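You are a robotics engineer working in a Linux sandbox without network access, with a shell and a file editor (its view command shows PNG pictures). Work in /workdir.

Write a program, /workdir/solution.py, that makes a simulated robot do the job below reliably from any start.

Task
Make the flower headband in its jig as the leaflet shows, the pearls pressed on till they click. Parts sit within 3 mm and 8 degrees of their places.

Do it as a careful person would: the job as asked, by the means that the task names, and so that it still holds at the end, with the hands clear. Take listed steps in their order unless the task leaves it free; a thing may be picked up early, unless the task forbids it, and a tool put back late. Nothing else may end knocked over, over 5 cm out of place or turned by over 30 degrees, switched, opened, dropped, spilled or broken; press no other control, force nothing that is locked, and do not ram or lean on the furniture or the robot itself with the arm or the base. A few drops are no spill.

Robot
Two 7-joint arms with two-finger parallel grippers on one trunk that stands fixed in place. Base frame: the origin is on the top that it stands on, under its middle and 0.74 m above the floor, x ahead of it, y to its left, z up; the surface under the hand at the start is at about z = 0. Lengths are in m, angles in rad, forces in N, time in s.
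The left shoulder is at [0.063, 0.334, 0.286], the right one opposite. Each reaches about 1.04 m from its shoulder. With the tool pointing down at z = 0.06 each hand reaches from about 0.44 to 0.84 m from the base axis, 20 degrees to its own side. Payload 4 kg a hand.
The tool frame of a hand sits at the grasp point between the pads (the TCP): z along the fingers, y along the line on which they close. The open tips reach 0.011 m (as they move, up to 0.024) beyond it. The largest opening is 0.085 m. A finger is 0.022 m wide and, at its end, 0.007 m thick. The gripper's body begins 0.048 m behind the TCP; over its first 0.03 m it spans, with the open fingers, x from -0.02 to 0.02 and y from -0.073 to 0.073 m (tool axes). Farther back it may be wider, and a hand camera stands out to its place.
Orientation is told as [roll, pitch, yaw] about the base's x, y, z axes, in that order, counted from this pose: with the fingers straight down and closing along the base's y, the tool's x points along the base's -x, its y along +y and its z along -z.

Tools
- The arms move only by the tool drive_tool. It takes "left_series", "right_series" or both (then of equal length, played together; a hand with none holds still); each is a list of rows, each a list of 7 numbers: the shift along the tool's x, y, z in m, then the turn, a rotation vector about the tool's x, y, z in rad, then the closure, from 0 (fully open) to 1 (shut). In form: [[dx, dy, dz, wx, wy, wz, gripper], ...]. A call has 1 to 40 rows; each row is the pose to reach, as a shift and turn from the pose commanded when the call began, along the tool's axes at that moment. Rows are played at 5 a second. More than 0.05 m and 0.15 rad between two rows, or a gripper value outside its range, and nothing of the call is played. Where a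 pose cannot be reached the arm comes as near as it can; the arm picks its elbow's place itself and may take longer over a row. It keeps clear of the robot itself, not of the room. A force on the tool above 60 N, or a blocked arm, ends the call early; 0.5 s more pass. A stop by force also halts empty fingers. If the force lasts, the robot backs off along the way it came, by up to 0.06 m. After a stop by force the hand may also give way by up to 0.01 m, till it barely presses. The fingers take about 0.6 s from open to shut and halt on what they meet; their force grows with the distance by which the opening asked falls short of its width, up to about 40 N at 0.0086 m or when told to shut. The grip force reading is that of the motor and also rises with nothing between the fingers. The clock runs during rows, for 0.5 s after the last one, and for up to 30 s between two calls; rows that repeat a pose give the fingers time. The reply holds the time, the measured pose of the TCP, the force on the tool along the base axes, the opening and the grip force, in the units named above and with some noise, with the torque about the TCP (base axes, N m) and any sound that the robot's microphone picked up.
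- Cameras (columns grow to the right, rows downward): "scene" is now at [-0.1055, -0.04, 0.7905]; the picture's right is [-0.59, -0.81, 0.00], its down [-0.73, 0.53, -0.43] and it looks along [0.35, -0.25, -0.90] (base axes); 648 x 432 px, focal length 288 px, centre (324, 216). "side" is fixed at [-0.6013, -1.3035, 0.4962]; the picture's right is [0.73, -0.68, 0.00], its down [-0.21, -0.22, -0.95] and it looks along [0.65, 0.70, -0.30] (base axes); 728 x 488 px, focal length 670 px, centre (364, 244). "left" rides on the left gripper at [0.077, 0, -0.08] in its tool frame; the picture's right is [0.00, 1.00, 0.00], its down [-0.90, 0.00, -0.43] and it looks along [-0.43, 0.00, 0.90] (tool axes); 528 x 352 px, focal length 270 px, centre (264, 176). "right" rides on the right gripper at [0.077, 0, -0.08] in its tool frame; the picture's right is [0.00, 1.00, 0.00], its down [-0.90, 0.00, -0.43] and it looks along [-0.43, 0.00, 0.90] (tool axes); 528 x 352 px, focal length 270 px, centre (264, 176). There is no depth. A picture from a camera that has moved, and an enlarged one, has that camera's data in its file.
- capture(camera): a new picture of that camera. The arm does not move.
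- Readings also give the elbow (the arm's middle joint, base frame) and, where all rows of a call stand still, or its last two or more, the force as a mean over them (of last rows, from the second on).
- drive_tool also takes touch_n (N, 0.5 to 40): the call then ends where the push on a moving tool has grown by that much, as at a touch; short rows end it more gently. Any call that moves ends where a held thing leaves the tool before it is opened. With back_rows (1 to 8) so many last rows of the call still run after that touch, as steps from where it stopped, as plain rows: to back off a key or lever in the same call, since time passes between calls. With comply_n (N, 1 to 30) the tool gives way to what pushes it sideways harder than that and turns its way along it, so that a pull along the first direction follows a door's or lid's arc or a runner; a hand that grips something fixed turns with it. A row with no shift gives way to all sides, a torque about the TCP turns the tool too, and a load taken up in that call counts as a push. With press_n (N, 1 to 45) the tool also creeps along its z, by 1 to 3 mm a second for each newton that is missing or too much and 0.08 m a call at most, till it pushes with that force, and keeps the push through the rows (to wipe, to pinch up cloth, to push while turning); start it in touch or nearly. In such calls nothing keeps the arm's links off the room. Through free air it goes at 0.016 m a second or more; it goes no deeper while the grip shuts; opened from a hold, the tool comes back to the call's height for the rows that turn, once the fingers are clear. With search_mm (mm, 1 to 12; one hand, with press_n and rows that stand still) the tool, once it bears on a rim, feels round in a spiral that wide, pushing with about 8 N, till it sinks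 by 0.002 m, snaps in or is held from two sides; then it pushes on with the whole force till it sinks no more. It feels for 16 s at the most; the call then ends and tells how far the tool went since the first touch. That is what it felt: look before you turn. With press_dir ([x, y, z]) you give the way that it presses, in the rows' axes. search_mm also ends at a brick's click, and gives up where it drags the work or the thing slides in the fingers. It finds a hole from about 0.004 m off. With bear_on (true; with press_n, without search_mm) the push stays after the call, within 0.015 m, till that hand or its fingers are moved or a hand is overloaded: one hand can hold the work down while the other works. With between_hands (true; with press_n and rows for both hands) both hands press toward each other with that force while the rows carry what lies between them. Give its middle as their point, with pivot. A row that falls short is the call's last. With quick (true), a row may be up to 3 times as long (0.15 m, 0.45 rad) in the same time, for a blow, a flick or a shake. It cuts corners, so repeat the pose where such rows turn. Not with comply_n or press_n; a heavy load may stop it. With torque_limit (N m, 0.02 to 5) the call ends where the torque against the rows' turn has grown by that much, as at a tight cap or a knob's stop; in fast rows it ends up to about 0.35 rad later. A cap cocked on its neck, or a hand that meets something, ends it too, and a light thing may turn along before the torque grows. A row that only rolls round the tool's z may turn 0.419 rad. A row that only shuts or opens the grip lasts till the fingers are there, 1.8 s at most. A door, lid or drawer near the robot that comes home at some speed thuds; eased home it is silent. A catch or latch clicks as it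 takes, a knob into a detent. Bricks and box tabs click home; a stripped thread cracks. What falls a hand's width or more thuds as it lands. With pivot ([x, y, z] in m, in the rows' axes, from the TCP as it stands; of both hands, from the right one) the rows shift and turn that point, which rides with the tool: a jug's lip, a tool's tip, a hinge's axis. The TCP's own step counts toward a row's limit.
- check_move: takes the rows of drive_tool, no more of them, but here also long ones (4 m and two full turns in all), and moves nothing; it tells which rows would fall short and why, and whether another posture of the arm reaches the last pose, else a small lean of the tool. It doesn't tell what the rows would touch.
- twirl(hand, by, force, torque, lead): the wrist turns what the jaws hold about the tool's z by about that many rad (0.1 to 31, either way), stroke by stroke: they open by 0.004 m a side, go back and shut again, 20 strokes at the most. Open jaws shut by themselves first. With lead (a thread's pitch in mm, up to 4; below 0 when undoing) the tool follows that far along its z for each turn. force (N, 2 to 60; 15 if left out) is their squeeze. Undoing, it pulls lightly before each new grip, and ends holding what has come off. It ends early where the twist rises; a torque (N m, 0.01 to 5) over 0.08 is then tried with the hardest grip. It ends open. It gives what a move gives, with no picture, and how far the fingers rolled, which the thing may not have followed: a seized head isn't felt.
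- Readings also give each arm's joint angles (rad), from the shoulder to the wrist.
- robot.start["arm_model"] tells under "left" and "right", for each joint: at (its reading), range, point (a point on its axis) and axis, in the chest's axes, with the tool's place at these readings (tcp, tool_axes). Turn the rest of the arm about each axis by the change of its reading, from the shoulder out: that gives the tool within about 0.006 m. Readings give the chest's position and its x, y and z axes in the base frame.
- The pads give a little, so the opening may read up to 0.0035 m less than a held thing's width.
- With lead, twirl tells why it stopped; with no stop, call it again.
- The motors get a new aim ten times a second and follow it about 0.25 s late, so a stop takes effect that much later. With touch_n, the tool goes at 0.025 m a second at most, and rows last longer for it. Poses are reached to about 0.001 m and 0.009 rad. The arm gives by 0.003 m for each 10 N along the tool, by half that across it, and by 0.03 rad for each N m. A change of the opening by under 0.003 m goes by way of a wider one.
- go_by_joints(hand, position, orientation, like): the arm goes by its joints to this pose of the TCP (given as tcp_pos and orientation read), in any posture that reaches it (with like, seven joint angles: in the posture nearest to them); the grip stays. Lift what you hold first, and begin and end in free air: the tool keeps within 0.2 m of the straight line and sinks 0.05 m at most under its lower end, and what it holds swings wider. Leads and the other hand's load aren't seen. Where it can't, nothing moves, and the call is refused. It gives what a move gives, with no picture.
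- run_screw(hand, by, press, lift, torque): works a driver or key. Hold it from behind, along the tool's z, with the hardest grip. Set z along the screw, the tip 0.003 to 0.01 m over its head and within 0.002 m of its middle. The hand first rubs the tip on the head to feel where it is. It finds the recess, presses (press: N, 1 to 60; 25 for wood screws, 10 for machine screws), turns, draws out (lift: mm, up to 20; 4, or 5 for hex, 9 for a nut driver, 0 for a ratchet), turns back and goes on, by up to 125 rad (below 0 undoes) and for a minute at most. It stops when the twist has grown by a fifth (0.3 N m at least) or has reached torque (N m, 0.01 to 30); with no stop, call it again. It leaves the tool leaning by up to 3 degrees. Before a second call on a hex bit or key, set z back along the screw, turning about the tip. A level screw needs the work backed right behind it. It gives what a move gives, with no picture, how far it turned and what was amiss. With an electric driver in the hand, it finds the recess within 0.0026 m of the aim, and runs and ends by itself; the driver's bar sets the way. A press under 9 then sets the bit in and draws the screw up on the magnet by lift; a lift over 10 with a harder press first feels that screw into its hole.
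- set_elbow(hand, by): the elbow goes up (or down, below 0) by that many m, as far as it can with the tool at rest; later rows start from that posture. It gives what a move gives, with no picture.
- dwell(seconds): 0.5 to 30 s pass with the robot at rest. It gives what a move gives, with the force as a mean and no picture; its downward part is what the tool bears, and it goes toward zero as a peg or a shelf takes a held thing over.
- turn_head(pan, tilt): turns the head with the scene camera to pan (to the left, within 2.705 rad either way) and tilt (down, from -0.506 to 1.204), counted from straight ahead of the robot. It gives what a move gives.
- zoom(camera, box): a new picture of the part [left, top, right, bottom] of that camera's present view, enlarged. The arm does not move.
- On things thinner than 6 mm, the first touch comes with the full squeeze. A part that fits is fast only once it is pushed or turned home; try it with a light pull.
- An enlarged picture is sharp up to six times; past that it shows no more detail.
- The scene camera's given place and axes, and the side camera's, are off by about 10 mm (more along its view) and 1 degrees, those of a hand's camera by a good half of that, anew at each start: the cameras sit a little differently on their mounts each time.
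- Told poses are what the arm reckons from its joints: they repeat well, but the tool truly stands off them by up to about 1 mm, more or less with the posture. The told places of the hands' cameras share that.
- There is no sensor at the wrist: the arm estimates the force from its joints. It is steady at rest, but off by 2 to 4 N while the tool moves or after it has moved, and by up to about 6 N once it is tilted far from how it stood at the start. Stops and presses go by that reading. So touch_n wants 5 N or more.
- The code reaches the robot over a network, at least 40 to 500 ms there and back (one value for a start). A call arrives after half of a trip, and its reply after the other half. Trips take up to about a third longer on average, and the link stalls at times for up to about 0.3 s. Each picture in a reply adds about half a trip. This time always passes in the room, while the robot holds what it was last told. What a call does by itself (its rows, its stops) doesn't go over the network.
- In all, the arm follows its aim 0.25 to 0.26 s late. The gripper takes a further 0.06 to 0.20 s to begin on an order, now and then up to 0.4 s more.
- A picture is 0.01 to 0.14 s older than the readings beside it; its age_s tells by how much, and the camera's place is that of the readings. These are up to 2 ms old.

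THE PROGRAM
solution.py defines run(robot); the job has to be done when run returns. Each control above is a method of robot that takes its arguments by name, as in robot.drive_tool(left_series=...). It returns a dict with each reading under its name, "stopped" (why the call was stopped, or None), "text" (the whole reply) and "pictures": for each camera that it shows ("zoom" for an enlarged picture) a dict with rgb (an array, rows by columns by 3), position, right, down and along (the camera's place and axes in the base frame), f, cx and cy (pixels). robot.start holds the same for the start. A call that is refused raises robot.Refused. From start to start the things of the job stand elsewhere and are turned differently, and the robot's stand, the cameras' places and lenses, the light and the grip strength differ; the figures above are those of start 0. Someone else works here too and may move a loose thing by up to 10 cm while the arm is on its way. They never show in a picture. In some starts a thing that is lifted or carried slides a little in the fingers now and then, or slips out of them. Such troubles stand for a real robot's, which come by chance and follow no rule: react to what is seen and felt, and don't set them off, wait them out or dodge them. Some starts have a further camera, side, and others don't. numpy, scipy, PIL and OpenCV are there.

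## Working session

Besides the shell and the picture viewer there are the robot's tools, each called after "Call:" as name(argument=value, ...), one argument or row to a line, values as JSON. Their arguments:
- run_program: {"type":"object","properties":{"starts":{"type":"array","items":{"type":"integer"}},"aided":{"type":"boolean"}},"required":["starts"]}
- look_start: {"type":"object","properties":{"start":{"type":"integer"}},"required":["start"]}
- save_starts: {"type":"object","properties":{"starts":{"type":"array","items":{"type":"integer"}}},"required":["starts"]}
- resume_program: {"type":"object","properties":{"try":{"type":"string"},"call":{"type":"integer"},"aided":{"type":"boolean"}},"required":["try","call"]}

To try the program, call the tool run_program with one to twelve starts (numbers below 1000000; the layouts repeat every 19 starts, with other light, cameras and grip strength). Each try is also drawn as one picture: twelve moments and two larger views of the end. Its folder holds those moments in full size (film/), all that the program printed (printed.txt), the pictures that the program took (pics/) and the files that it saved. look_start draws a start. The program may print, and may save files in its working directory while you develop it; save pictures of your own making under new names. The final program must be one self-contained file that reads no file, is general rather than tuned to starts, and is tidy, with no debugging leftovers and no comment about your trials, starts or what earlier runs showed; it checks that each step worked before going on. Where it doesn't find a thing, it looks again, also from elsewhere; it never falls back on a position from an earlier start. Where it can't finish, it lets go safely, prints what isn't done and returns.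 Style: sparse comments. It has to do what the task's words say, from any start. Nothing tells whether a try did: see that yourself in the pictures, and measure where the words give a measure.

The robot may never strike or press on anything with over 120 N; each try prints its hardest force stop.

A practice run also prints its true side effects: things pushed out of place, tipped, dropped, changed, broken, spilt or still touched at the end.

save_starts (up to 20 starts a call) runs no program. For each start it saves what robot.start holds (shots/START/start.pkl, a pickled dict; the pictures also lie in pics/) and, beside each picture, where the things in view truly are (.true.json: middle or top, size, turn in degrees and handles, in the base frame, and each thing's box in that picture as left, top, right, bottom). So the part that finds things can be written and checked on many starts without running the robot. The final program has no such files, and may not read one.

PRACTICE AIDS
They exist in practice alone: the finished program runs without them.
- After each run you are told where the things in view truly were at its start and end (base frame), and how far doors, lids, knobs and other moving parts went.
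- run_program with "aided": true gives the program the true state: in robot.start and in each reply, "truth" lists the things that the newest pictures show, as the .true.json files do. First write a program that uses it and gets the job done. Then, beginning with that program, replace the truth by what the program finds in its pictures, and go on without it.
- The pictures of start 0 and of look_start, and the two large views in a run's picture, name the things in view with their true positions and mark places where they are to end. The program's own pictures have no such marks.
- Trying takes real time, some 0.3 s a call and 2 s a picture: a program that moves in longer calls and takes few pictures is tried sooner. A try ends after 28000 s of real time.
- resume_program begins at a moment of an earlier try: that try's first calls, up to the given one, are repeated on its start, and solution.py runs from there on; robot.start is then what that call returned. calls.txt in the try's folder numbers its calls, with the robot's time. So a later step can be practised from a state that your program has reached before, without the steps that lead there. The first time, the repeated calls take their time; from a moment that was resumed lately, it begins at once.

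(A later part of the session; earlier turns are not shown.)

Call:
run_program(
  starts=[19,21,23,24,25,27,28,30,31,32,33,34],
  aided=true,
)

```text
start 19: the program ran to its end; ended at 117 s after 101 calls; force stops 0; side effects: none; picture: runs/016_start19/film.png
truly, at the start (base frame, m): headband middle [0.228, -0.189, 0.019], turned 165.0 degrees; leaf ring middle [0.179, -0.692, 0.023], turned -118.0 degrees; large petal ring middle [0.087, -0.72, 0.023], turned -118.0 degrees; small petal ring middle [0.211, -0.632, 0.023], turned -118.0 degrees; medium petal ring middle [0.15, -0.6, 0.023], turned -118.0 degrees; small petal ring middle [0.148, -0.752, 0.023], turned -118.0 degrees; medium petal ring middle [0.27, -0.663, 0.023], turned -118.0 degrees; small petal ring middle [0.118, -0.66, 0.023], turned -118.0 degrees; snap pearl middle [0.404, -0.217, 0.027], turned 88.0 degrees; snap pearl middle [0.403, -0.267, 0.027], turned 88.0 degrees; snap pearl middle [0.401, -0.317, 0.027], turned 88.0 degrees; petal board middle [0.177, -0.691, 0.013], turned -118.0 degrees; screw finial middle [0.382, 0.015, 0.03], turned 90.0 degrees; round bead middle [0.382, 0.065, 0.028], turned -90.0 degrees; barrel bead middle [0.334, 0.015, 0.028], turned -90.0 degrees; round bead middle [0.382, 0.115, 0.028], turned -90.0 degrees
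truly, at the end (base frame, m): headband middle [0.192, -0.27, 0.019], turned 166.0 degrees; leaf ring middle [0.179, -0.692, 0.023], turned -118.0 degrees; large petal ring middle [0.087, -0.72, 0.023], turned -118.0 degrees; small petal ring middle [0.211, -0.632, 0.023], turned -118.0 degrees; medium petal ring middle [0.15, -0.6, 0.023], turned -118.0 degrees; small petal ring middle [0.148, -0.752, 0.023], turned -118.0 degrees; medium petal ring middle [0.27, -0.663, 0.023], turned -118.0 degrees; small petal ring middle [0.118, -0.66, 0.023], turned -118.0 degrees; snap pearl middle [0.404, -0.217, 0.027], turned 88.0 degrees; snap pearl middle [0.403, -0.267, 0.027], turned 88.0 degrees; snap pearl middle [0.401, -0.317, 0.027], turned 88.0 degrees
#36 band (jig): it no longer lies where it did; looking again
#41 band (jig): no hand can take it to its place; looking again
#45 band (jig): no hand can take it to its place; looking again
#49 band (jig): no hand can take it to its place; looking again
#53 band (jig): no hand can take it to its place; looking again
#57 band (jig): no hand can take it to its place; looking again
#61 band (jig): no hand can take it to its place; looking again
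#65 band (jig): no hand can take it to its place; looking again
#69 band (jig): no hand can take it to its place; looking again
#73 band (jig): no hand can take it to its place; looking again
#77 band (jig): no hand can take it to its place; looking again
#81 band (jig): no hand can take it to its place; looking again
#85 band (jig): no hand can take it to its place; looking again
#89 band (jig): no hand can take it to its place; looking again
#93 band (jig): no hand can take it to its place; looking again
#97 band (jig): no hand can take it to its place; looking again
#97 Stopped: the band part would not go on. Not done: band (jig), blue (right), purple (left), green (middle), yellow (right), yellow (left), pink (middle), white (middle), pearl (right), pearl (left), pearl (middle)
#101 SCORE ban 237.6/-12/-104/0; blu 145.7/-6/-28/0; pur 248.0/-6/-28/0; gre 274.7/-6/17/0; yel 154.6/-12/-28/0; yel 239.9/-12/-28/0; pin 357.6/-12/-28/0; whi 208.0/-18/17/0; pea 224.4/-18/0/0; pea 128.6/-18/0/0; pea 166.8/-24/0/0
#101 END todo=11 real=191s cpu=26s

start 21: the program ran to its end; ended at 977 s after 835 calls; force stops 0; side effects: none; picture: runs/016_start21/film.png
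truly, at the start (base frame, m): headband middle [0.204, -0.163, 0.019], turned -158.0 degrees; leaf ring middle [0.193, -0.685, 0.023], turned -120.0 degrees; large petal ring middle [0.099, -0.71, 0.023], turned -120.0 degrees; small petal ring middle [0.227, -0.626, 0.023], turned -120.0 degrees; medium petal ring middle [0.167, -0.592, 0.023], turned -120.0 degrees; small petal ring middle [0.159, -0.744, 0.023], turned -120.0 degrees; medium petal ring middle [0.285, -0.66, 0.023], turned -120.0 degrees; small petal ring middle [0.133, -0.651, 0.023], turned -120.0 degrees; snap pearl middle [0.497, -0.204, 0.027], turned 62.0 degrees; snap pearl middle [0.473, -0.248, 0.027], turned 62.0 degrees; snap pearl middle [0.45, -0.292, 0.027], turned 62.0 degrees; petal board middle [0.19, -0.684, 0.013], turned -120.0 degrees; screw finial middle [0.382, 0.015, 0.03], turned 90.0 degrees; round bead middle [0.382, 0.065, 0.028], turned -90.0 degrees; barrel bead middle [0.334, 0.015, 0.028], turned -90.0 degrees; round bead middle [0.382, 0.115, 0.028], turned -90.0 degrees
truly, at the end (base frame, m): headband middle [0.292, -0.475, 0.031], turned -90.0 degrees; leaf ring middle [0.347, -0.475, 0.029], turned -46.0 degrees; large petal ring middle [0.347, -0.475, 0.035], turned -90.0 degrees; small petal ring middle [0.346, -0.476, 0.041], turned -91.0 degrees; medium petal ring middle [0.325, -0.422, 0.029], turned -90.0 degrees; small petal ring middle [0.325, -0.422, 0.035], turned -90.0 degrees; medium petal ring middle [0.326, -0.529, 0.029], turned -90.0 degrees; small petal ring middle [0.325, -0.529, 0.035], turned -30.0 degrees; snap pearl middle [0.325, -0.529, 0.045], turned 2.0 degrees; snap pearl middle [0.325, -0.422, 0.045], turned 143.0 degrees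; snap pearl middle [0.355, -0.303, 0.008], turned -5.0 degrees
#155 FAULT yellow right late
#158 yellow (right): it slipped out of the fingers; looking again
#173 found yellow at [  75.37 -113.74   -9.  ] tilt 0 (true 180, off [0.55 0.01 0.  ])
#209 FAULT yellow left early
#212 yellow (left): it slipped out of the fingers; looking again
#218 found yellow at [ -89.06 -234.99    3.  ] tilt 0 (true 0, off [0.27 0.55 0.  ])
#253 FAULT pink middle late
#256 pink (middle): it slipped out of the fingers; looking again
#273 found pink at [25.85 -9.49  3.  ] tilt 0 (true 0, off [-0.1  0.2  0. ])
#308 FAULT white middle way
#311 white (middle): it slipped out of the fingers; looking again
#335 found white at [ 25.45 -72.66  10.49] tilt 29 (true 30, off [-0.42  0.03  0.49])
#341 dragged white at [ 25.45 -72.66  10.49] tilt 29 (true 0, off [0.58 4.03 7.49]) way [-0. -1.  0.]
#358 found white at [ 24.65 -76.27   3.  ] tilt 0 (true 0, off [-0.22  0.42  0.  ])
#364 dragged white at [ 24.65 -76.27   3.  ] tilt 0 (true 0, off [ 3.78 18.42  0.  ]) way [-0.26 -0.97  0.  ]
#381 found white at [ 20.18 -94.03   3.  ] tilt 0 (true 0, off [0.34 0.65 0.  ])
#391 FAULT white middle way
#394 white (middle): it slipped out of the fingers; looking again
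#412 found white at [ 35.72 -19.48   3.  ] tilt 0 (true 0, off [-0.22  0.22  0.  ])
#418 dragged white at [ 35.72 -19.48   3.  ] tilt 0 (true 0, off [15.78 -2.78  0.  ]) way [-0.97  0.26  0.  ]
#435 found white at [ 18.45 -14.96   3.  ] tilt 0 (true 0, off [-0.5   0.72  0.  ])
#470 FAULT pearl right early
#473 pearl (right): it slipped out of the fingers; looking again
#485 found pearl at [195.22 200.33   7.49] tilt 95 (true 96, off [ 0.02  0.22 -0.51])
#497 pearl (right): it slipped out of the fingers; looking again
#563 FAULT pearl left late
#566 pearl (left): it slipped out of the fingers; looking again
#620 found pearl at [ 58.78 197.08  -5.  ] tilt 0 (true 0, off [-0.41  0.81  0.  ])
#831 Stopped: no pearl part was found. Not done: pearl (middle)
#835 SCORE ban 0.7/-0/-0/0; blu 1.3/-0/-0/0; pur 1.3/-0/-0/0; gre 0.7/-0/-1/0; yel 1.3/-0/-0/180; yel 1.3/-0/-0/0; pin 0.7/-0/-0/0; whi 2.0/-0/-1/0; pea 1.3/-0/0/0; pea 1.3/-0/0/0; pea 56.7/-6/0/0
#835 END todo=1 real=1421s cpu=103s

start 23: the program ran to its end; ended at 981 s after 801 calls; force stops 0; side effects: none; picture: runs/016_start23/film.png
truly, at the start (base frame, m): headband middle [0.196, 0.304, 0.019], turned -1.0 degrees; leaf ring middle [0.312, -0.243, 0.023], turned -107.0 degrees; large petal ring middle [0.226, -0.287, 0.023], turned -107.0 degrees; small petal ring middle [0.332, -0.178, 0.023], turned -107.0 degrees; medium petal ring middle [0.266, -0.157, 0.023], turned -107.0 degrees; small petal ring middle [0.292, -0.308, 0.023], turned -107.0 degrees; medium petal ring middle [0.396, -0.198, 0.023], turned -107.0 degrees; small petal ring middle [0.246, -0.222, 0.023], turned -107.0 degrees; snap pearl middle [0.373, 0.237, 0.027], turned 104.0 degrees; snap pearl middle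 [0.385, 0.189, 0.027], turned 104.0 degrees; snap pearl middle [0.398, 0.141, 0.027], turned 104.0 degrees; leaflet middle [0.584, 0.058, 0.133], turned -93.0 degrees; pearl board middle [0.385, 0.189, 0.012], turned -76.0 degrees; petal board middle [0.309, -0.242, 0.013], turned -107.0 degrees; screw finial middle [0.382, 0.515, 0.03], turned 90.0 degrees; barrel bead middle [0.334, 0.515, 0.028], turned -90.0 degrees
truly, at the end (base frame, m): headband middle [0.292, 0.025, 0.031], turned -90.0 degrees; leaf ring middle [0.347, 0.025, 0.029], turned -45.0 degrees; large petal ring middle [0.347, 0.025, 0.035], turned 150.0 degrees; small petal ring middle [0.347, 0.025, 0.041], turned -89.0 degrees; medium petal ring middle [0.326, 0.079, 0.029], turned -89.0 degrees; small petal ring middle [0.326, 0.079, 0.035], turned -30.0 degrees; medium petal ring middle [0.326, -0.028, 0.029], turned -90.0 degrees; small petal ring middle [0.325, -0.028, 0.035], turned -90.0 degrees; snap pearl middle [0.325, 0.079, 0.045], turned 74.0 degrees; snap pearl middle [0.325, -0.028, 0.045], turned 70.0 degrees; snap pearl middle [0.347, 0.025, 0.051], turned -42.0 degrees
#200 FAULT yellow left late
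#203 yellow (left): it slipped out of the fingers; looking again
#219 found yellow at [19.21 36.57  3.  ] tilt 0 (true 0, off [-0.02  0.22  0.  ])
#225 dragged yellow at [19.21 36.57  3.  ] tilt 0 (true 0, off [ 8.98 16.22  0.  ]) way [-0.5  -0.86  0.  ]
#240 found yellow at [ 9.24 20.61  3.  ] tilt 0 (true 0, off [-0.92  0.23  0.  ])
#250 FAULT yellow left way
#253 yellow (left): it slipped out of the fingers; looking again
#269 found yellow at [ 47.57 117.15  -9.  ] tilt 0 (true 0, off [0.03 0.91 0.  ])
#304 FAULT pink middle late
#307 pink (middle): it slipped out of the fingers; looking again
#324 found pink at [-0.29 31.75  3.  ] tilt 0 (true 180, off [-0.49  0.32  0.  ])
#330 dragged pink at [-0.29 31.75  3.  ] tilt 0 (true 180, off [-0.49 18.32  0.  ]) way [-0. -1. -0.]
#346 found pink at [-0.11 13.01  3.  ] tilt 0 (true 180, off [-0.25  0.59  0.  ])
#406 FAULT pearl right early
#409 pearl (right): it slipped out of the fingers; looking again
#421 found pearl at [113.4  128.31   7.  ] tilt 0 (true 0, off [-0.18  0.32  0.  ])
#457 FAULT pearl left late
#460 pearl (left): it slipped out of the fingers; looking again
#700 found pearl at [127.84  56.81  -4.76] tilt 95 (true 100, off [ 0.54  0.88 -0.76])
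#726 found pearl at [-9.32 -0.01  7.34] tilt 95 (true 100, off [-0.4   0.53 -0.66])
#759 found pearl at [-12.66  11.33   7.  ] tilt 0 (true 0, off [-0.79  0.85  0.  ])
#801 SCORE ban 0.6/-0/-0/0; blu 0.6/-0/-0/0; pur 0.9/-0/1/0; gre 0.9/-0/-0/0; yel 0.6/-0/-0/0; yel 0.9/-0/-0/0; pin 0.9/-0/-0/180; whi 0.9/-0/1/0; pea 0.6/-0/0/0; pea 0.3/-0/0/0; pea 0.9/-0/0/0
#801 END todo=0 real=1447s cpu=99s

start 24: the program ran to its end; ended at 1174 s after 1063 calls; force stops 0; side effects: none; picture: runs/016_start24/film.png
truly, at the start (base frame, m): headband middle [0.235, 0.299, 0.019], turned -4.0 degrees; leaf ring middle [0.159, -0.142, 0.023], turned -87.0 degrees; large petal ring middle [0.093, -0.213, 0.023], turned -87.0 degrees; small petal ring middle [0.156, -0.074, 0.023], turned -87.0 degrees; medium petal ring middle [0.087, -0.077, 0.023], turned -87.0 degrees; small petal ring middle [0.162, -0.21, 0.023], turned -87.0 degrees; medium petal ring middle [0.223, -0.071, 0.023], turned -87.0 degrees; small petal ring middle [0.09, -0.145, 0.023], turned -87.0 degrees; snap pearl middle [0.36, 0.332, 0.027], turned 90.0 degrees; snap pearl middle [0.36, 0.282, 0.027], turned 90.0 degrees; snap pearl middle [0.36, 0.232, 0.027], turned 90.0 degrees; leaflet middle [0.54, 0.073, 0.133], turned -87.0 degrees; leaflet middle [0.563, 0.83, 0.133], turned -90.0 degrees; pearl board middle [0.36, 0.282, 0.012], turned -90.0 degrees; bead board middle [0.26, 0.615, 0.013], turned -90.0 degrees; petal board middle [0.156, -0.142, 0.013], turned -87.0 degrees
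truly, at the end (base frame, m): headband middle [0.241, 0.075, 0.031], turned -90.0 degrees; leaf ring middle [0.296, 0.074, 0.029], turned -46.0 degrees; large petal ring middle [0.296, 0.075, 0.035], turned -90.0 degrees; small petal ring middle [0.296, 0.075, 0.041], turned -46.0 degrees; medium petal ring middle [0.274, 0.128, 0.029], turned 53.0 degrees; small petal ring middle [0.275, 0.128, 0.035], turned 149.0 degrees; medium petal ring middle [0.274, 0.021, 0.029], turned -91.0 degrees; small petal ring middle [0.274, 0.022, 0.035], turned -31.0 degrees; snap pearl middle [0.275, 0.128, 0.045], turned 44.0 degrees; snap pearl middle [0.402, 0.177, 0.008], turned 119.0 degrees; snap pearl middle [0.274, 0.021, 0.045], turned -104.0 degrees; screw finial middle [0.188, 0.615, 0.03], turned 90.0 degrees; round bead middle [0.188, 0.565, 0.028], turned -90.0 degrees; round bead middle [0.188, 0.665, 0.028], turned -90.0 degrees
yellow at [ 24.54 -78.99   3.  ] tilt 0 (true 0, off [-0.23  1.28  0.  ])
#245 dragged yellow at [ 24.54 -78.99   3.  ] tilt 0 (true 0, off [ 3.77 19.28  0.  ]) way [-0.25 -0.97  0.  ]
#265 found yellow at [ 20.04 -98.82   3.28] tilt 20 (true 20, off [-0.85  0.49  1.28])
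#300 FAULT yellow left late
#303 yellow (left): it slipped out of the fingers; looking again
#325 found yellow at [15.66 44.04 11.12] tilt 32 (true 33, off [-0.35  0.37  1.12])
#331 dragged yellow at [15.66 44.04 11.12] tilt 32 (true 0, off [ 3.65 16.37  8.12]) way [-0.25 -0.97  0.  ]
#346 found yellow at [11.07 28.43  3.  ] tilt 0 (true 0, off [-1.03  0.78  0.  ])
#356 FAULT yellow left late
#359 yellow (left): it slipped out of the fingers; looking again
#375 found yellow at [ 88.35 120.73  -9.  ] tilt 0 (true 0, off [-0.18  0.61  0.  ])
#461 FAULT pearl right late
#464 pearl (right): it slipped out of the fingers; looking again
#489 found pearl at [ 24.24 -46.55   8.1 ] tilt 95 (true 96, off [-0.32  0.72  0.1 ])
#495 dragged pearl at [ 24.24 -46.55   8.1 ] tilt 95 (true 86, off [ 0.68 -1.28  0.1 ]) way [-0.51  0.86 -0.  ]
#519 found pearl at [ 22.49 -44.71   8.22] tilt 70 (true 96, off [-0.07  1.58  0.22])
#526 pearl (right): the fingers met something; looking again
#550 found pearl at [ 22.4  -44.64   8.63] tilt 70 (true 96, off [-0.16  1.64  0.63])
#557 pearl (right): the fingers met something; looking again
#581 straightened band jig
#604 found pearl at [ 22.71 -44.53   7.95] tilt 85 (true 96, off [ 0.15  1.76 -0.05])
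#610 dragged pearl at [ 22.71 -44.53   7.95] tilt 85 (true 144, off [10.15  7.76 -0.05]) way [ 0.26 -0.96  0.  ]
#634 found pearl at [ 11.06 -50.87   8.25] tilt 135 (true 133, off [-0.53  0.48  1.25])
#640 dragged pearl at [ 11.06 -50.87   8.25] tilt 135 (true 120, off [-0.53 -0.52  0.25]) way [-0.26  0.96 -0.  ]
#664 found pearl at [  8.02 -46.6    8.33] tilt 95 (true 96, off [-0.55  0.77  0.33])
#670 dragged pearl at [  8.02 -46.6    8.33] tilt 95 (true 47, off [-1.55 -9.23 -0.67]) way [-0.01  1.   -0.  ]
#694 found pearl at [  3.34 -31.71   7.  ] tilt 0 (true 0, off [-0.13  0.69  0.  ])
#729 FAULT pearl left late
#732 pearl (left): it slipped out of the fingers; looking again
#1060 Stopped: no pearl part was found. Not done: pearl (middle)
#1063 SCORE ban 1.5/-0/0/0; blu 1.6/-0/-1/0; pur 1.6/-0/-1/0; gre 2.0/-0/-1/0; yel 0.6/-0/-1/0; yel 1.7/-0/-1/0; pin 1.0/-0/0/0; whi 1.0/-0/-1/0; pea 1.6/-0/0/0; pea 1.7/-0/0/0; pea 56.0/-6/0/0
#1063 END todo=1 real=1810s cpu=159s

start 25: the program ran to its end; ended at 1104 s after 1000 calls; force stops 0; side effects: none; picture: runs/016_start25/film.png
truly, at the start (base frame, m): headband middle [0.031, -0.169, 0.019], turned -139.0 degrees; leaf ring middle [0.388, -0.39, 0.023], turned -40.0 degrees; large petal ring middle [0.396, -0.486, 0.023], turned -40.0 degrees; small petal ring middle [0.336, -0.346, 0.023], turned -40.0 degrees; medium petal ring middle [0.292, -0.399, 0.023], turned -40.0 degrees; small petal ring middle [0.44, -0.433, 0.023], turned -40.0 degrees; medium petal ring middle [0.379, -0.295, 0.023], turned -40.0 degrees; small petal ring middle [0.344, -0.443, 0.023], turned -40.0 degrees; snap pearl middle [0.053, 0.149, 0.027], turned 148.0 degrees; snap pearl middle [0.096, 0.123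, 0.027], turned 148.0 degrees; snap pearl middle [0.138, 0.096, 0.027], turned 148.0 degrees; leaflet middle [0.393, 0.151, 0.133], turned -54.0 degrees; petal board middle [0.386, -0.392, 0.013], turned -40.0 degrees
truly, at the end (base frame, m): headband middle [0.259, -0.129, 0.031], turned -44.0 degrees; leaf ring middle [0.298, -0.089, 0.029], turned 45.0 degrees; large petal ring middle [0.298, -0.089, 0.035], turned 16.0 degrees; small petal ring middle [0.298, -0.09, 0.041], turned 1.0 degrees; medium petal ring middle [0.244, -0.067, 0.029], turned 27.0 degrees; small petal ring middle [0.321, -0.142, 0.035], turned -44.0 degrees; medium petal ring middle [0.321, -0.142, 0.029], turned -46.0 degrees; small petal ring middle [0.244, -0.067, 0.035], turned -45.0 degrees; snap pearl middle [0.245, -0.067, 0.045], turned -158.0 degrees; snap pearl middle [0.298, -0.089, 0.051], turned 165.0 degrees; snap pearl middle [0.321, -0.142, 0.045], turned 101.0 degrees; leaflet middle [0.393, 0.151, 0.133], turned -54.0 degrees
way [-0.  1. -0.]
#122 found blue at [   1.16 -159.72   -1.92] tilt 22 (true 21, off [-0.1   1.22  0.08])
#184 FAULT green middle late
#187 green (middle): it slipped out of the fingers; looking again
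#206 found green at [ 69.53 -22.69  31.94] tilt 21 (true 20, off [-0.59  0.47 -0.06])
#241 FAULT yellow right late
#244 yellow (right): it slipped out of the fingers; looking again
#259 found yellow at [  9.16 -86.64   3.  ] tilt 0 (true 180, off [-1.1   0.56  0.  ])
#294 FAULT yellow left late
#297 yellow (left): it slipped out of the fingers; looking again
#313 found yellow at [20.24 12.09  3.  ] tilt 0 (true 180, off [-1.04  0.23  0.  ])
#323 FAULT yellow left early
#326 yellow (left): it slipped out of the fingers; looking again
#342 found yellow at [25.19 25.27  3.  ] tilt 0 (true 180, off [-0.86  0.06  0.  ])
#348 dragged yellow at [25.19 25.27  3.  ] tilt 0 (true 180, off [-1.86 17.06  0.  ]) way [-0.71 -0.71  0.  ]
#363 found yellow at [11.73 12.28  3.  ] tilt 0 (true 180, off [-1.2   0.35  0.  ])
#423 FAULT white middle late
#426 white (middle): it slipped out of the fingers; looking again
#444 found white at [56.01  3.01 29.18] tilt 0 (true 0, off [-1.32  0.09  0.18])
#479 FAULT pearl right late
#482 pearl (right): it slipped out of the fingers; looking again
#507 found pearl at [ 20.12 -15.94   7.  ] tilt 0 (true 133, off [-1.31  0.32  0.  ])
#546 pearl (right): it did not click; looking again
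#570 straightened yellow right
#593 found pearl at [ 64.13 -52.28  33.9 ] tilt 170 (true 138, off [-1.5   0.72  0.9 ])
#660 FAULT pearl left late
#663 pearl (left): it slipped out of the fingers; looking again
#689 found pearl at [-5.58  2.23  8.28] tilt 95 (true 96, off [-0.34  1.01  0.28])
#715 found pearl at [-10.18  -6.84   7.  ] tilt 0 (true 0, off [-1.18  0.34  0.  ])
#895 found pearl at [21.1  46.47  7.83] tilt 130 (true 133, off [ 0.26  0.15 -0.17])
#901 dragged pearl at [21.1  46.47  7.83] tilt 130 (true 92, off [-1.74  6.15 -0.17]) way [-0.5  -0.87  0.  ]
#927 found pearl at [18.54 40.21  8.15] tilt 65 (true 100, off [-0.13 -1.08  0.15])
#933 dragged pearl at [18.54 40.21  8.15] tilt 65 (true 31, off [-4.13  9.92 -0.85]) way [-0.5  -0.87  0.  ]
#959 found pearl at [ 9.84 29.79  7.  ] tilt 0 (true 0, off [-0.91  0.4   0.  ])
#1000 SCORE ban 0.6/-0/1/0; blu 1.6/-0/-1/0; pur 0.8/-0/0/0; gre 1.3/-0/0/0; yel 1.6/-0/1/180; yel 0.8/-0/0/180; pin 1.3/-0/1/0; whi 0.4/-0/1/0; pea 1.6/-0/0/0; pea 0.8/-0/0/0; pea 1.3/-0/0/0
#1000 END todo=0 real=1893s cpu=133s

start 27: the program ran to its end; ended at 1178 s after 905 calls; force stops 0; side effects: none; picture: runs/016_start27/film.png
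truly, at the start (base frame, m): headband middle [0.19, -0.104, 0.019], turned 43.0 degrees; leaf ring middle [0.238, -0.635, 0.023], turned -115.0 degrees; large petal ring middle [0.147, -0.668, 0.023], turned -115.0 degrees; small petal ring middle [0.267, -0.574, 0.023], turned -115.0 degrees; medium petal ring middle [0.204, -0.545, 0.023], turned -115.0 degrees; small petal ring middle [0.21, -0.697, 0.023], turned -115.0 degrees; medium petal ring middle [0.328, -0.602, 0.023], turned -115.0 degrees; small petal ring middle [0.176, -0.606, 0.023], turned -115.0 degrees; snap pearl middle [0.432, -0.095, 0.027], turned 96.0 degrees; snap pearl middle [0.437, -0.144, 0.027], turned 96.0 degrees; snap pearl middle [0.442, -0.194, 0.027], turned 96.0 degrees; pearl board middle [0.437, -0.144, 0.012], turned -84.0 degrees; screw finial middle [0.382, 0.115, 0.03], turned 90.0 degrees; barrel bead middle [0.334, 0.115, 0.028], turned -90.0 degrees; spacer bead middle [0.286, 0.115, 0.024], turned -90.0 degrees; round bead middle [0.382, 0.165, 0.028], turned -90.0 degrees
truly, at the end (base frame, m): headband middle [0.293, -0.375, 0.031], turned -90.0 degrees; leaf ring middle [0.259, -0.374, 0.015], turned -34.0 degrees; large petal ring middle [0.147, -0.668, 0.023], turned -115.0 degrees; small petal ring middle [0.267, -0.574, 0.023], turned -115.0 degrees; medium petal ring middle [0.325, -0.321, 0.029], turned -12.0 degrees; small petal ring middle [0.21, -0.697, 0.023], turned -115.0 degrees; medium petal ring middle [0.326, -0.428, 0.029], turned -89.0 degrees; small petal ring middle [0.176, -0.606, 0.023], turned -115.0 degrees; snap pearl middle [0.432, -0.095, 0.027], turned 96.0 degrees; snap pearl middle [0.437, -0.144, 0.027], turned 96.0 degrees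; snap pearl middle [0.442, -0.194, 0.027], turned 96.0 degrees
t 15 (true 15, off [ 1.31 -0.72 -0.88])
#382 dragged green at [32.75 -2.71  9.12] tilt 15 (true 13, off [ 2.31 -0.72  0.12]) way [-1. -0. -0.]
#400 found green at [31.8  -2.57  8.44] tilt 12 (true 13, off [ 1.36 -0.58 -0.56])
#406 dragged green at [31.8  -2.57  8.44] tilt 12 (true 13, off [ 1.36  0.42 -0.56]) way [-0.97 -0.26 -0.  ]
#424 found green at [31.48 -2.8   8.83] tilt 13 (true 13, off [ 1.04  0.19 -0.17])
#433 green (middle): the fingers did not get it; looking again
#487 straightened band jig
#506 straightened blue right
#527 straightened band jig
#537 found green at [28.47  0.88  8.61] tilt 12 (true 13, off [ 1.03 -0.13 -0.39])
#543 dragged green at [28.47  0.88  8.61] tilt 12 (true 11, off [ 4.03 -1.13  0.61]) way [-1. -0. -0.]
#564 found green at [22.52  3.55  3.  ] tilt 0 (true 0, off [2.08 0.54 0.  ])
#570 dragged green at [22.52  3.55  3.  ] tilt 0 (true 0, off [18.08  4.54  0.  ]) way [-0.97 -0.26 -0.  ]
#592 straightened band jig
#611 straightened blue right
#632 straightened band jig
#636 found green at [ 5.38 -1.06  3.  ] tilt 0 (true 0, off [ 1.95 -0.06  0.  ])
#645 green (middle): the fingers did not get it; looking again
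#666 found green at [ 4.92 -7.5   3.  ] tilt 0 (true 0, off [ 2.48 -0.51  0.  ])
#675 green (middle): the fingers did not get it; looking again
#697 straightened band jig
#717 found green at [ 1.12 -9.21  3.  ] tilt 0 (true 0, off [ 1.68 -0.22  0.  ])
#728 dragged green at [ 1.12 -9.21  3.  ] tilt 0 (true 0, off [ -3.32 -14.22   0.  ]) way [0.26 0.97 0.  ]
#750 straightened band jig
#773 found green at [5.12 6.69 3.  ] tilt 0 (true 0, off [ 0.68 -0.32  0.  ])
#783 green (middle): the fingers did not get it; looking again
#805 straightened band jig
#825 found green at [6.64 2.69 3.  ] tilt 0 (true 0, off [ 0.2  -0.31  0.  ])
#831 dragged green at [6.64 2.69 3.  ] tilt 0 (true 0, off [17.2  -0.31  0.  ]) way [-1. -0. -0.]
#852 found green at [-10.13   2.63   3.  ] tilt 0 (true 0, off [ 0.43 -0.37  0.  ])
#862 green (middle): it slipped out of the fingers; looking again
#885 straightened band jig
#901 Stopped: the green part would not go on. Not done: green (middle), yellow (right), yellow (left), pink (middle), white (middle), pearl (right), pearl (left), pearl (middle)
#905 SCORE ban 0.6/-0/0/0; blu 1.1/-0/1/0; pur 2.0/-0/6/0; gre 89.6/-14/11/0; yel 157.4/-12/-25/0; yel 259.5/-12/-25/0; pin 355.6/-12/-25/0; whi 215.0/-18/20/0; pea 261.2/-18/0/0; pea 171.7/-18/0/0; pea 203.7/-24/0/0
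#905 END todo=8 real=1644s cpu=167s

start 28: the program ran to its end; ended at 1292 s after 967 calls; force stops 0; side effects: none; picture: runs/016_start28/film.png
truly, at the start (base frame, m): headband middle [0.133, 0.145, 0.019], turned -18.0 degrees; leaf ring middle [0.299, -0.363, 0.023], turned -95.0 degrees; large petal ring middle [0.224, -0.424, 0.023], turned -95.0 degrees; small petal ring middle [0.305, -0.295, 0.023], turned -95.0 degrees; medium petal ring middle [0.236, -0.289, 0.023], turned -95.0 degrees; small petal ring middle [0.293, -0.431, 0.023], turned -95.0 degrees; medium petal ring middle [0.372, -0.301, 0.023], turned -95.0 degrees; small petal ring middle [0.23, -0.357, 0.023], turned -95.0 degrees; snap pearl middle [0.372, 0.198, 0.027], turned 91.0 degrees; snap pearl middle [0.373, 0.148, 0.027], turned 91.0 degrees; snap pearl middle [0.373, 0.098, 0.027], turned 91.0 degrees; leaflet middle [0.572, -0.146, 0.133], turned -101.0 degrees; petal board middle [0.296, -0.363, 0.013], turned -95.0 degrees; pearl board middle [0.373, 0.148, 0.012], turned -89.0 degrees
truly, at the end (base frame, m): headband middle [0.292, -0.075, 0.031], turned -90.0 degrees; leaf ring middle [0.347, -0.074, 0.029], turned -89.0 degrees; large petal ring middle [0.347, -0.074, 0.035], turned -90.0 degrees; small petal ring middle [0.347, -0.074, 0.041], turned 179.0 degrees; medium petal ring middle [0.325, -0.021, 0.029], turned -89.0 degrees; small petal ring middle [0.325, -0.021, 0.035], turned -30.0 degrees; medium petal ring middle [0.326, -0.128, 0.029], turned -90.0 degrees; small petal ring middle [0.326, -0.128, 0.035], turned -90.0 degrees; snap pearl middle [0.325, -0.021, 0.045], turned 61.0 degrees; snap pearl middle [0.296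, -0.048, 0.019], turned -156.0 degrees; snap pearl middle [0.326, -0.128, 0.045], turned 118.0 degrees
#225 FAULT pink middle early
#228 pink (middle): it slipped out of the fingers; looking again
#241 found pink at [ -41.57 -322.94    6.12] tilt 11 (true 11, off [-0.29 -0.43 -0.88])
#280 FAULT white middle late
#283 white (middle): it slipped out of the fingers; looking again
#301 found white at [ 62.56 -10.45  28.79] tilt 0 (true 0, off [-0.69 -0.77 -0.21])
#311 FAULT white middle late
#314 white (middle): it slipped out of the fingers; looking again
#332 found white at [148.01  64.07  -9.  ] tilt 0 (true 180, off [-0.37 -1.1   0.  ])
#367 FAULT pearl right way
#370 pearl (right): it slipped out of the fingers; looking again
#395 found pearl at [44.56  9.34  7.  ] tilt 0 (true 133, off [ 0.27 -0.01  0.  ])
#401 dragged pearl at [44.56  9.34  7.  ] tilt 0 (true 141, off [ 1.27 -0.01 -1.  ]) way [-0.97  0.26  0.  ]
#425 found pearl at [41.45 10.24  6.93] tilt 130 (true 133, off [-0.84 -1.12 -0.07])
#431 dragged pearl at [41.45 10.24  6.93] tilt 130 (true 133, off [ 4.16 -1.12 -0.07]) way [-0.97  0.26  0.  ]
#455 found pearl at [35.44 11.31  7.22] tilt 145 (true 133, off [-1.85 -0.06  0.22])
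#461 dragged pearl at [35.44 11.31  7.22] tilt 145 (true 100, off [ 7.15 -0.06 -0.78]) way [-1.  0.  0.]
#485 found pearl at [27.53 10.21  7.65] tilt 100 (true 100, off [-0.77 -1.17 -0.35])
#511 found pearl at [-7.64 -0.99  7.37] tilt 100 (true 96, off [-0.92 -0.43 -0.63])
#537 found pearl at [-16.83  -2.28   7.  ] tilt 0 (true 0, off [-1.1  -0.73  0.  ])
#573 FAULT pearl left late
#576 pearl (left): it slipped out of the fingers; looking again
#964 Stopped: no pearl part was found. Not done: pearl (middle)
#967 SCORE ban 0.5/-0/-0/0; blu 1.1/-0/-0/0; pur 0.8/-0/1/0; gre 1.3/-0/1/0; yel 1.1/-0/-0/0; yel 0.8/-0/-0/0; pin 1.3/-0/-0/0; whi 1.3/-0/-1/180; pea 1.1/-0/0/0; pea 0.8/-0/0/0; pea 56.6/-6/0/0
#967 END todo=1 real=1837s cpu=145s

start 30: the program ran to its end; ended at 1482 s after 1151 calls; force stops 0; side effects: none; picture: runs/016_start30/film.png
truly, at the start (base frame, m): headband middle [0.249, 0.43, 0.019], turned -56.0 degrees; leaf ring middle [0.196, -0.134, 0.023], turned -72.0 degrees; large petal ring middle [0.152, -0.22, 0.023], turned -72.0 degrees; small petal ring middle [0.175, -0.069, 0.023], turned -72.0 degrees; medium petal ring middle [0.11, -0.091, 0.023], turned -72.0 degrees; small petal ring middle [0.218, -0.198, 0.023], turned -72.0 degrees; medium petal ring middle [0.239, -0.048, 0.023], turned -72.0 degrees; small petal ring middle [0.131, -0.155, 0.023], turned -72.0 degrees; snap pearl middle [0.395, 0.447, 0.027], turned 98.0 degrees; snap pearl middle [0.402, 0.397, 0.027], turned 98.0 degrees; snap pearl middle [0.409, 0.348, 0.027], turned 98.0 degrees; screw finial middle [0.382, 0.615, 0.03], turned 90.0 degrees; barrel bead middle [0.334, 0.615, 0.028], turned -90.0 degrees; round bead middle [0.382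, 0.665, 0.028], turned -90.0 degrees; leaflet middle [0.556, 0.076, 0.133], turned -87.0 degrees; spacer bead middle [0.334, 0.665, 0.024], turned -90.0 degrees
truly, at the end (base frame, m): headband middle [0.292, 0.124, 0.031], turned -90.0 degrees; leaf ring middle [0.347, 0.125, 0.029], turned -90.0 degrees; large petal ring middle [0.347, 0.124, 0.035], turned -30.0 degrees; small petal ring middle [0.347, 0.124, 0.041], turned -45.0 degrees; medium petal ring middle [0.325, 0.178, 0.029], turned -18.0 degrees; small petal ring middle [0.325, 0.178, 0.035], turned -30.0 degrees; medium petal ring middle [0.325, 0.071, 0.029], turned -19.0 degrees; small petal ring middle [0.325, 0.071, 0.035], turned 149.0 degrees; snap pearl middle [0.278, 0.122, 0.019], turned 133.0 degrees; snap pearl middle [0.325, 0.178, 0.045], turned 1.0 degrees; snap pearl middle [0.325, 0.071, 0.045], turned 54.0 degrees
 found green at [36.42 -5.91 10.38] tilt 17 (true 17, off [ 0.45  1.02 -0.62])
#247 FAULT yellow right late
#250 yellow (right): it slipped out of the fingers; looking again
#265 found yellow at [ 11.34 -15.8    3.  ] tilt 0 (true 180, off [0.39 1.09 0.  ])
#275 FAULT yellow right late
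#278 yellow (right): it slipped out of the fingers; looking again
#293 found yellow at [ 69.21 -35.21  23.5 ] tilt 0 (true 180, off [0.29 0.76 0.5 ])
#328 FAULT yellow left early
#331 yellow (left): it slipped out of the fingers; looking again
#337 found yellow at [ -35.7  -287.84    3.  ] tilt 0 (true 0, off [-0.31  0.99  0.  ])
#423 FAULT pearl right early
#426 pearl (right): it slipped out of the fingers; looking again
#438 found pearl at [116.76 236.53   7.  ] tilt 0 (true 0, off [-0.51  0.56  0.  ])
#445 pearl (right): the fingers met something; looking again
#456 found pearl at [116.86 236.61   7.  ] tilt 0 (true 0, off [-0.4   0.63  0.  ])
#463 pearl (right): the fingers met something; looking again
#474 found pearl at [116.97 236.51   7.  ] tilt 0 (true 0, off [-0.3   0.54  0.  ])
#480 dragged pearl at [116.97 236.51   7.  ] tilt 0 (true 0, off [-23.3   17.54  -8.  ]) way [-0.5  -0.87  0.  ]
#521 FAULT pearl left late
#524 pearl (left): it slipped out of the fingers; looking again
#550 found pearl at [ 41.46 -12.24   7.23] tilt 105 (true 100, off [ 0.51  0.7  -0.77])
#556 dragged pearl at [ 41.46 -12.24   7.23] tilt 105 (true 66, off [ 5.51  3.7  -1.77]) way [-0.97 -0.26 -0.  ]
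#581 found pearl at [42.55  5.8   7.26] tilt 130 (true 133, off [0.58 1.73 0.26])
#587 dragged pearl at [42.55  5.8   7.26] tilt 130 (true 131, off [ 1.58  1.73 -0.74]) way [-1.  0. -0.]
#612 found pearl at [39.93  4.28  6.86] tilt 130 (true 133, off [-0.05  1.21 -0.14])
#618 dragged pearl at [39.93  4.28  6.86] tilt 130 (true 102, off [ 5.95  1.21 -1.14]) way [-1.  0. -0.]
#643 found pearl at [32.85  6.28  7.31] tilt 75 (true 96, off [-1.12  2.21 -0.69])
#675 found pearl at [-10.64   1.4    7.69] tilt 135 (true 133, off [-0.62  0.27  0.69])
#731 found pearl at [ 71.89 225.03  -4.7 ] tilt 95 (true 96, off [-0.37  1.01 -0.7 ])
#757 found pearl at [-14.14  -8.68   7.  ] tilt 0 (true 0, off [-0.1   1.18  0.  ])
#1148 Stopped: no pearl part was found. Not done: pearl (middle)
#1151 SCORE ban 1.9/0/-0/0; blu 1.5/0/-1/0; pur 1.5/0/-0/0; gre 1.0/0/-0/0; yel 1.5/0/-1/180; yel 1.5/0/-0/0; pin 2.0/0/-0/0; whi 2.0/0/-0/0; pea 1.5/0/0/0; pea 1.5/0/0/0; pea 56.5/-6/0/0
#1151 END todo=1 real=1972s cpu=180s

start 31: the program ran to its end; ended at 1190 s after 1049 calls; force stops 0; side effects: none; picture: runs/016_start31/film.png
truly, at the start (base frame, m): headband middle [0.108, -0.176, 0.019], turned -26.0 degrees; leaf ring middle [0.279, -0.637, 0.023], turned -69.0 degrees; large petal ring middle [0.238, -0.725, 0.023], turned -69.0 degrees; small petal ring middle [0.255, -0.573, 0.023], turned -69.0 degrees; medium petal ring middle [0.191, -0.598, 0.023], turned -69.0 degrees; small petal ring middle [0.303, -0.701, 0.023], turned -69.0 degrees; medium petal ring middle [0.318, -0.55, 0.023], turned -69.0 degrees; small petal ring middle [0.214, -0.661, 0.023], turned -69.0 degrees; snap pearl middle [0.355, -0.073, 0.027], turned 86.0 degrees; snap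 pearl middle [0.352, -0.123, 0.027], turned 86.0 degrees; snap pearl middle [0.348, -0.173, 0.027], turned 86.0 degrees; screw finial middle [0.382, 0.115, 0.03], turned 90.0 degrees; pearl board middle [0.352, -0.123, 0.012], turned -94.0 degrees; round bead middle [0.382, 0.165, 0.028], turned -90.0 degrees; barrel bead middle [0.334, 0.115, 0.028], turned -90.0 degrees; petal board middle [0.276, -0.638, 0.013], turned -69.0 degrees
truly, at the end (base frame, m): headband middle [0.292, -0.375, 0.031], turned -89.0 degrees; leaf ring middle [0.348, -0.375, 0.029], turned -45.0 degrees; large petal ring middle [0.347, -0.374, 0.035], turned -30.0 degrees; small petal ring middle [0.348, -0.375, 0.041], turned -45.0 degrees; medium petal ring middle [0.326, -0.321, 0.029], turned -17.0 degrees; small petal ring middle [0.325, -0.321, 0.035], turned -29.0 degrees; medium petal ring middle [0.326, -0.429, 0.029], turned -16.0 degrees; small petal ring middle [0.326, -0.429, 0.035], turned -30.0 degrees; snap pearl middle [0.478, -0.092, 0.008], turned 168.0 degrees; snap pearl middle [0.262, -0.374, 0.02], turned -161.0 degrees; snap pearl middle [0.326, -0.428, 0.045], turned 41.0 degrees
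 again
#267 found green at [69.36 22.02 32.2 ] tilt 22 (true 21, off [0.59 0.35 0.2 ])
#327 yellow (left): it slipped out of the fingers; looking again
#368 FAULT pink middle late
#371 pink (middle): it slipped out of the fingers; looking again
#394 found pink at [ 34.54 -12.82  12.85] tilt 29 (true 29, off [-0.19  0.47 -0.15])
#400 dragged pink at [ 34.54 -12.82  12.85] tilt 29 (true 0, off [7.81 6.47 9.85]) way [-1.  0.  0.]
#424 straightened band jig
#439 found pink at [ 26.95 -18.86   3.  ] tilt 0 (true 0, off [0.23 0.43 0.  ])
#445 dragged pink at [ 26.95 -18.86   3.  ] tilt 0 (true 0, off [17.23 -4.57  0.  ]) way [-0.97  0.26  0.  ]
#461 found pink at [  8.75 -13.95   3.  ] tilt 0 (true 0, off [0.01 0.32 0.  ])
#495 straightened pink middle
#560 pearl (left): it slipped out of the fingers; looking again
#576 FAULT pearl left late
#579 pearl (left): it slipped out of the fingers; looking again
#605 found pearl at [ 38.98 104.99  -5.  ] tilt 0 (true 133, off [0.14 0.28 0.  ])
#614 dragged pearl at [ 38.98 104.99  -5.  ] tilt 0 (true 97, off [ 0.14 -6.72 -1.  ]) way [ 0.  1. -0.]
#717 found pearl at [ 38.72 113.42  -4.74] tilt 95 (true 96, off [-0.13  0.72 -0.74])
#743 found pearl at [-9.61  1.79  7.16] tilt 70 (true 100, off [-1.36  2.04 -0.84])
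#769 found pearl at [-7.67 -1.    7.03] tilt 95 (true 100, off [-0.41  1.25 -0.97])
#795 found pearl at [-6.4  -0.66  7.44] tilt 95 (true 100, off [-0.14  0.6  -0.56])
#821 found pearl at [-7.28  0.29  7.21] tilt 95 (true 100, off [-0.02  0.55 -0.79])
#847 found pearl at [-10.04   0.21   6.99] tilt 75 (true 96, off [-0.79  1.46 -1.01])
#873 found pearl at [-8.14 -0.93  7.21] tilt 95 (true 96, off [ 0.12  0.32 -0.79])
#899 found pearl at [-8.09  0.06  7.27] tilt 90 (true 96, off [ 0.17  0.32 -0.73])
#925 found pearl at [-8.52  0.42  6.76] tilt 90 (true 96, off [-0.27  0.68 -1.24])
#951 found pearl at [-9.16  0.81  6.9 ] tilt 90 (true 96, off [ 0.1   1.06 -1.1 ])
#977 found pearl at [-8.67  0.05  6.93] tilt 90 (true 96, off [-0.42  0.3  -1.07])
#1003 found pearl at [-8.6   0.41  7.03] tilt 90 (true 96, off [-0.35  0.66 -0.97])
#1029 found pearl at [-9.17  1.07  6.94] tilt 90 (true 96, off [ 0.09  0.32 -1.06])
#1045 Stopped: the pearl part would not go on. Not done: pearl (left), pearl (middle)
#1049 SCORE ban 0.7/0/1/0; blu 0.9/0/2/0; pur 0.5/0/1/0; gre 0.8/0/-0/0; yel 0.9/0/-0/0; yel 0.6/0/1/0; pin 0.7/0/-0/0; whi 0.8/0/-0/0; pea 0.4/0/0/0; pea 82.7/-25/0/96; pea 57.4/-6/0/0
#1049 END todo=2 real=1745s cpu=157s

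start 32: the program ran to its end; ended at 1229 s after 860 calls; force stops 0; side effects: none; picture: runs/016_start32/film.png
truly, at the start (base frame, m): headband middle [0.288, 0.393, 0.019], turned -78.0 degrees; leaf ring middle [0.217, -0.148, 0.023], turned -77.0 degrees; large petal ring middle [0.165, -0.229, 0.023], turned -77.0 degrees; small petal ring middle [0.202, -0.082, 0.023], turned -77.0 degrees; medium petal ring middle [0.135, -0.097, 0.023], turned -77.0 degrees; small petal ring middle [0.232, -0.214, 0.023], turned -77.0 degrees; medium petal ring middle [0.267, -0.067, 0.023], turned -77.0 degrees; small petal ring middle [0.15, -0.163, 0.023], turned -77.0 degrees; snap pearl middle [0.425, 0.405, 0.027], turned 107.0 degrees; snap pearl middle [0.439, 0.357, 0.027], turned 107.0 degrees; snap pearl middle [0.454, 0.309, 0.027], turned 107.0 degrees; screw finial middle [0.382, 0.615, 0.03], turned 90.0 degrees; leaflet middle [0.504, 0.034, 0.133], turned -96.0 degrees; barrel bead middle [0.334, 0.615, 0.028], turned -90.0 degrees; pearl board middle [0.439, 0.357, 0.012], turned -73.0 degrees; round bead middle [0.382, 0.665, 0.028], turned -90.0 degrees
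truly, at the end (base frame, m): headband middle [0.291, 0.126, 0.031], turned -89.0 degrees; leaf ring middle [0.346, 0.126, 0.029], turned -44.0 degrees; large petal ring middle [0.346, 0.127, 0.035], turned -29.0 degrees; small petal ring middle [0.346, 0.126, 0.041], turned -134.0 degrees; medium petal ring middle [0.324, 0.18, 0.029], turned -16.0 degrees; small petal ring middle [0.325, 0.072, 0.035], turned -29.0 degrees; medium petal ring middle [0.325, 0.072, 0.029], turned -89.0 degrees; small petal ring middle [0.324, 0.18, 0.035], turned -29.0 degrees; snap pearl middle [0.346, 0.126, 0.051], turned -33.0 degrees; snap pearl middle [0.325, 0.073, 0.045], turned 64.0 degrees; snap pearl middle [0.324, 0.18, 0.045], turned 80.0 degrees
#90 FAULT blue right late
#93 blue (right): it slipped out of the fingers; looking again
#108 found blue at [ 110.38 -101.51   -2.87] tilt 21 (true 160, off [ 0.58 -0.3   0.13])
#119 FAULT blue right late
#122 blue (right): it slipped out of the fingers; looking again
#131 found blue at [ 81.58 -77.72   3.  ] tilt 0 (true 180, off [ 0.05 -0.18  0.  ])
#191 FAULT green middle way
#194 green (middle): it slipped out of the fingers; looking again
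#206 found green at [ -12.01 -213.92    9.31] tilt 15 (true 15, off [-0.08 -1.3  -0.69])
#266 FAULT yellow left early
#269 yellow (left): it slipped out of the fingers; looking again
#275 found yellow at [ -94.66 -253.58    3.  ] tilt 0 (true 0, off [-0.18 -0.02  0.  ])
#331 found white at [ -58.8  -208.74   14.58] tilt 71 (true 71, off [ 0.19 -0.59 -0.42])
#337 dragged white at [ -58.8  -208.74   14.58] tilt 71 (true 109, off [-8.81  3.41 -0.42]) way [ 0.97 -0.25  0.  ]
#342 found white at [ -38.68 -218.89    3.  ] tilt 0 (true 180, off [0.19 0.04 0.  ])
#377 FAULT pearl right late
#380 pearl (right): it slipped out of the fingers; looking again
#446 FAULT pearl left early
#449 pearl (left): it slipped out of the fingers; looking again
#461 found pearl at [147.93 167.73  -5.  ] tilt 0 (true 0, off [ 0.2 -0.5  0. ])
#565 found pearl at [  9.48 -17.88   7.7 ] tilt 80 (true 96, off [ 1.64  0.48 -0.3 ])
#591 found pearl at [-8.03  1.66  7.69] tilt 130 (true 133, off [0.36 0.22 0.69])
#618 found pearl at [-8.58  2.69  7.86] tilt 75 (true 96, off [-0.18 -1.74 -0.14])
#645 found pearl at [-7.35  0.68  7.07] tilt 130 (true 133, off [0.03 0.23 0.07])
#672 found pearl at [-8.67  2.87  7.66] tilt 75 (true 96, off [-0.27 -1.56 -0.34])
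#699 found pearl at [-7.47  0.62  7.71] tilt 130 (true 133, off [-0.1   0.18  0.71])
#726 found pearl at [-9.04  3.24  7.38] tilt 105 (true 96, off [-0.64 -0.18 -0.62])
#752 found pearl at [-16.85   2.17   7.  ] tilt 0 (true 0, off [-0.45 -0.17  0.  ])
#762 FAULT pearl middle way
#765 pearl (middle): it slipped out of the fingers; looking again
#792 found pearl at [ -8.46 -15.6    7.14] tilt 135 (true 96, off [-0.27 -0.04 -0.86])
#818 found pearl at [-14.94   1.4    7.  ] tilt 0 (true 0, off [-0.56  0.04  0.  ])
#860 SCORE ban 1.8/-0/2/0; blu 1.7/-0/2/180; pur 3.6/-0/3/0; gre 2.8/-0/2/0; yel 1.7/-0/2/0; yel 3.6/-0/2/0; pin 3.7/-0/2/0; whi 2.8/-0/2/180; pea 2.7/-0/0/0; pea 3.6/-0/0/0; pea 2.8/-0/0/0
#860 END todo=0 real=1786s cpu=119s

start 33: the program ran to its end; ended at 950 s after 824 calls; force stops 0; side effects: none; picture: runs/016_start33/film.png
truly, at the start (base frame, m): headband middle [0.181, -0.009, 0.019], turned 119.0 degrees; leaf ring middle [0.255, -0.511, 0.023], turned -95.0 degrees; large petal ring middle [0.181, -0.573, 0.023], turned -95.0 degrees; small petal ring middle [0.261, -0.444, 0.023], turned -95.0 degrees; medium petal ring middle [0.192, -0.438, 0.023], turned -95.0 degrees; small petal ring middle [0.25, -0.579, 0.023], turned -95.0 degrees; medium petal ring middle [0.328, -0.449, 0.023], turned -95.0 degrees; small petal ring middle [0.187, -0.506, 0.023], turned -95.0 degrees; snap pearl middle [0.443, -0.03, 0.027], turned 82.0 degrees; snap pearl middle [0.436, -0.079, 0.027], turned 82.0 degrees; snap pearl middle [0.429, -0.129, 0.027], turned 82.0 degrees; pearl board middle [0.436, -0.079, 0.012], turned -98.0 degrees; leaflet middle [0.588, -0.303, 0.133], turned -90.0 degrees; screw finial middle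 [0.382, 0.215, 0.03], turned 90.0 degrees; petal board middle [0.252, -0.511, 0.013], turned -95.0 degrees; barrel bead middle [0.334, 0.215, 0.028], turned -90.0 degrees
truly, at the end (base frame, m): headband middle [0.291, -0.275, 0.031], turned -90.0 degrees; leaf ring middle [0.347, -0.275, 0.029], turned -46.0 degrees; large petal ring middle [0.346, -0.275, 0.035], turned -30.0 degrees; small petal ring middle [0.347, -0.275, 0.041], turned -45.0 degrees; medium petal ring middle [0.325, -0.221, 0.029], turned -18.0 degrees; small petal ring middle [0.324, -0.329, 0.035], turned 88.0 degrees; medium petal ring middle [0.325, -0.329, 0.029], turned -92.0 degrees; small petal ring middle [0.326, -0.221, 0.035], turned -30.0 degrees; snap pearl middle [0.325, -0.329, 0.045], turned 37.0 degrees; snap pearl middle [0.201, -0.285, 0.019], turned -151.0 degrees; snap pearl middle [0.325, -0.222, 0.045], turned 82.0 degrees
9.  ] tilt 0 (true 0, off [ 2.75 -1.21  0.  ]) way [-0.97  0.26 -0.  ]
#291 found yellow at [  34.3  -121.32   -9.  ] tilt 0 (true 0, off [-0.62 -0.69  0.  ])
#298 yellow (right): the fingers met something; looking again
#312 found yellow at [  34.38 -121.38   -9.  ] tilt 0 (true 0, off [-0.54 -0.75  0.  ])
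#318 dragged yellow at [  34.38 -121.38   -9.  ] tilt 0 (true 0, off [-0.54 -0.75  0.  ]) way [-0.97  0.26 -0.  ]
#332 found yellow at [  34.36 -121.23   -9.  ] tilt 0 (true 0, off [-0.56 -0.6   0.  ])
#339 yellow (right): the fingers met something; looking again
#353 found yellow at [  34.62 -120.89   -9.  ] tilt 0 (true 0, off [-0.3  -0.26  0.  ])
#360 yellow (right): the fingers met something; looking again
#374 found yellow at [  34.58 -121.04   -9.  ] tilt 0 (true 0, off [-0.34 -0.41  0.  ])
#380 dragged yellow at [  34.58 -121.04   -9.  ] tilt 0 (true 0, off [-18.34   0.59   0.  ]) way [1. 0. 0.]
#394 found yellow at [  53.24 -121.52   -9.  ] tilt 0 (true 0, off [ 0.32 -0.92  0.  ])
#404 FAULT yellow right way
#407 yellow (right): it slipped out of the fingers; looking again
#422 found yellow at [ 58.49 -91.01   3.  ] tilt 0 (true 0, off [-0.39 -0.42  0.  ])
#457 FAULT yellow left late
#460 yellow (left): it slipped out of the fingers; looking again
#480 found yellow at [19.06 15.49  3.  ] tilt 0 (true 0, off [-0.67  0.14  0.  ])
#490 FAULT yellow left late
#493 yellow (left): it slipped out of the fingers; looking again
#509 found yellow at [21.05 26.21  3.  ] tilt 0 (true 180, off [-0.66 -0.15  0.  ])
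#547 FAULT pink middle late
#550 pink (middle): it slipped out of the fingers; looking again
#573 found pink at [ 26.9  -26.98  12.78] tilt 28 (true 28, off [ 0.11 -0.34 -0.22])
#579 dragged pink at [ 26.9  -26.98  12.78] tilt 28 (true 0, off [ 3.11 -3.34  9.78]) way [-0.87  0.5  -0.  ]
#595 found pink at [ 23.72 -24.54   3.  ] tilt 0 (true 0, off [-0.07 -0.9   0.  ])
#605 dragged pink at [ 23.72 -24.54   3.  ] tilt 0 (true 0, off [ 11.93 -12.9    0.  ]) way [-0.71  0.71 -0.  ]
#621 found pink at [ 10.5  -10.61   3.  ] tilt 0 (true 0, off [-0.27  0.05  0.  ])
#710 FAULT pearl left late
#713 pearl (left): it slipped out of the fingers; looking again
#820 Stopped: the left hand was stopped on its way. Not done: pearl (middle)
#824 SCORE ban 1.3/-0/0/0; blu 0.6/-0/-2/0; pur 1.2/-0/0/0; gre 0.5/-0/-1/0; yel 1.6/-0/-2/0; yel 1.0/-0/0/180; pin 1.3/-0/0/0; whi 0.5/-0/0/0; pea 0.6/-0/0/0; pea 0.7/-0/0/0; pea 57.9/-6/0/0
#824 END todo=1 real=1459s cpu=108s

start 34: the program ran to its end; ended at 1653 s after 1147 calls; force stops 0; side effects: none; picture: runs/016_start34/film.png
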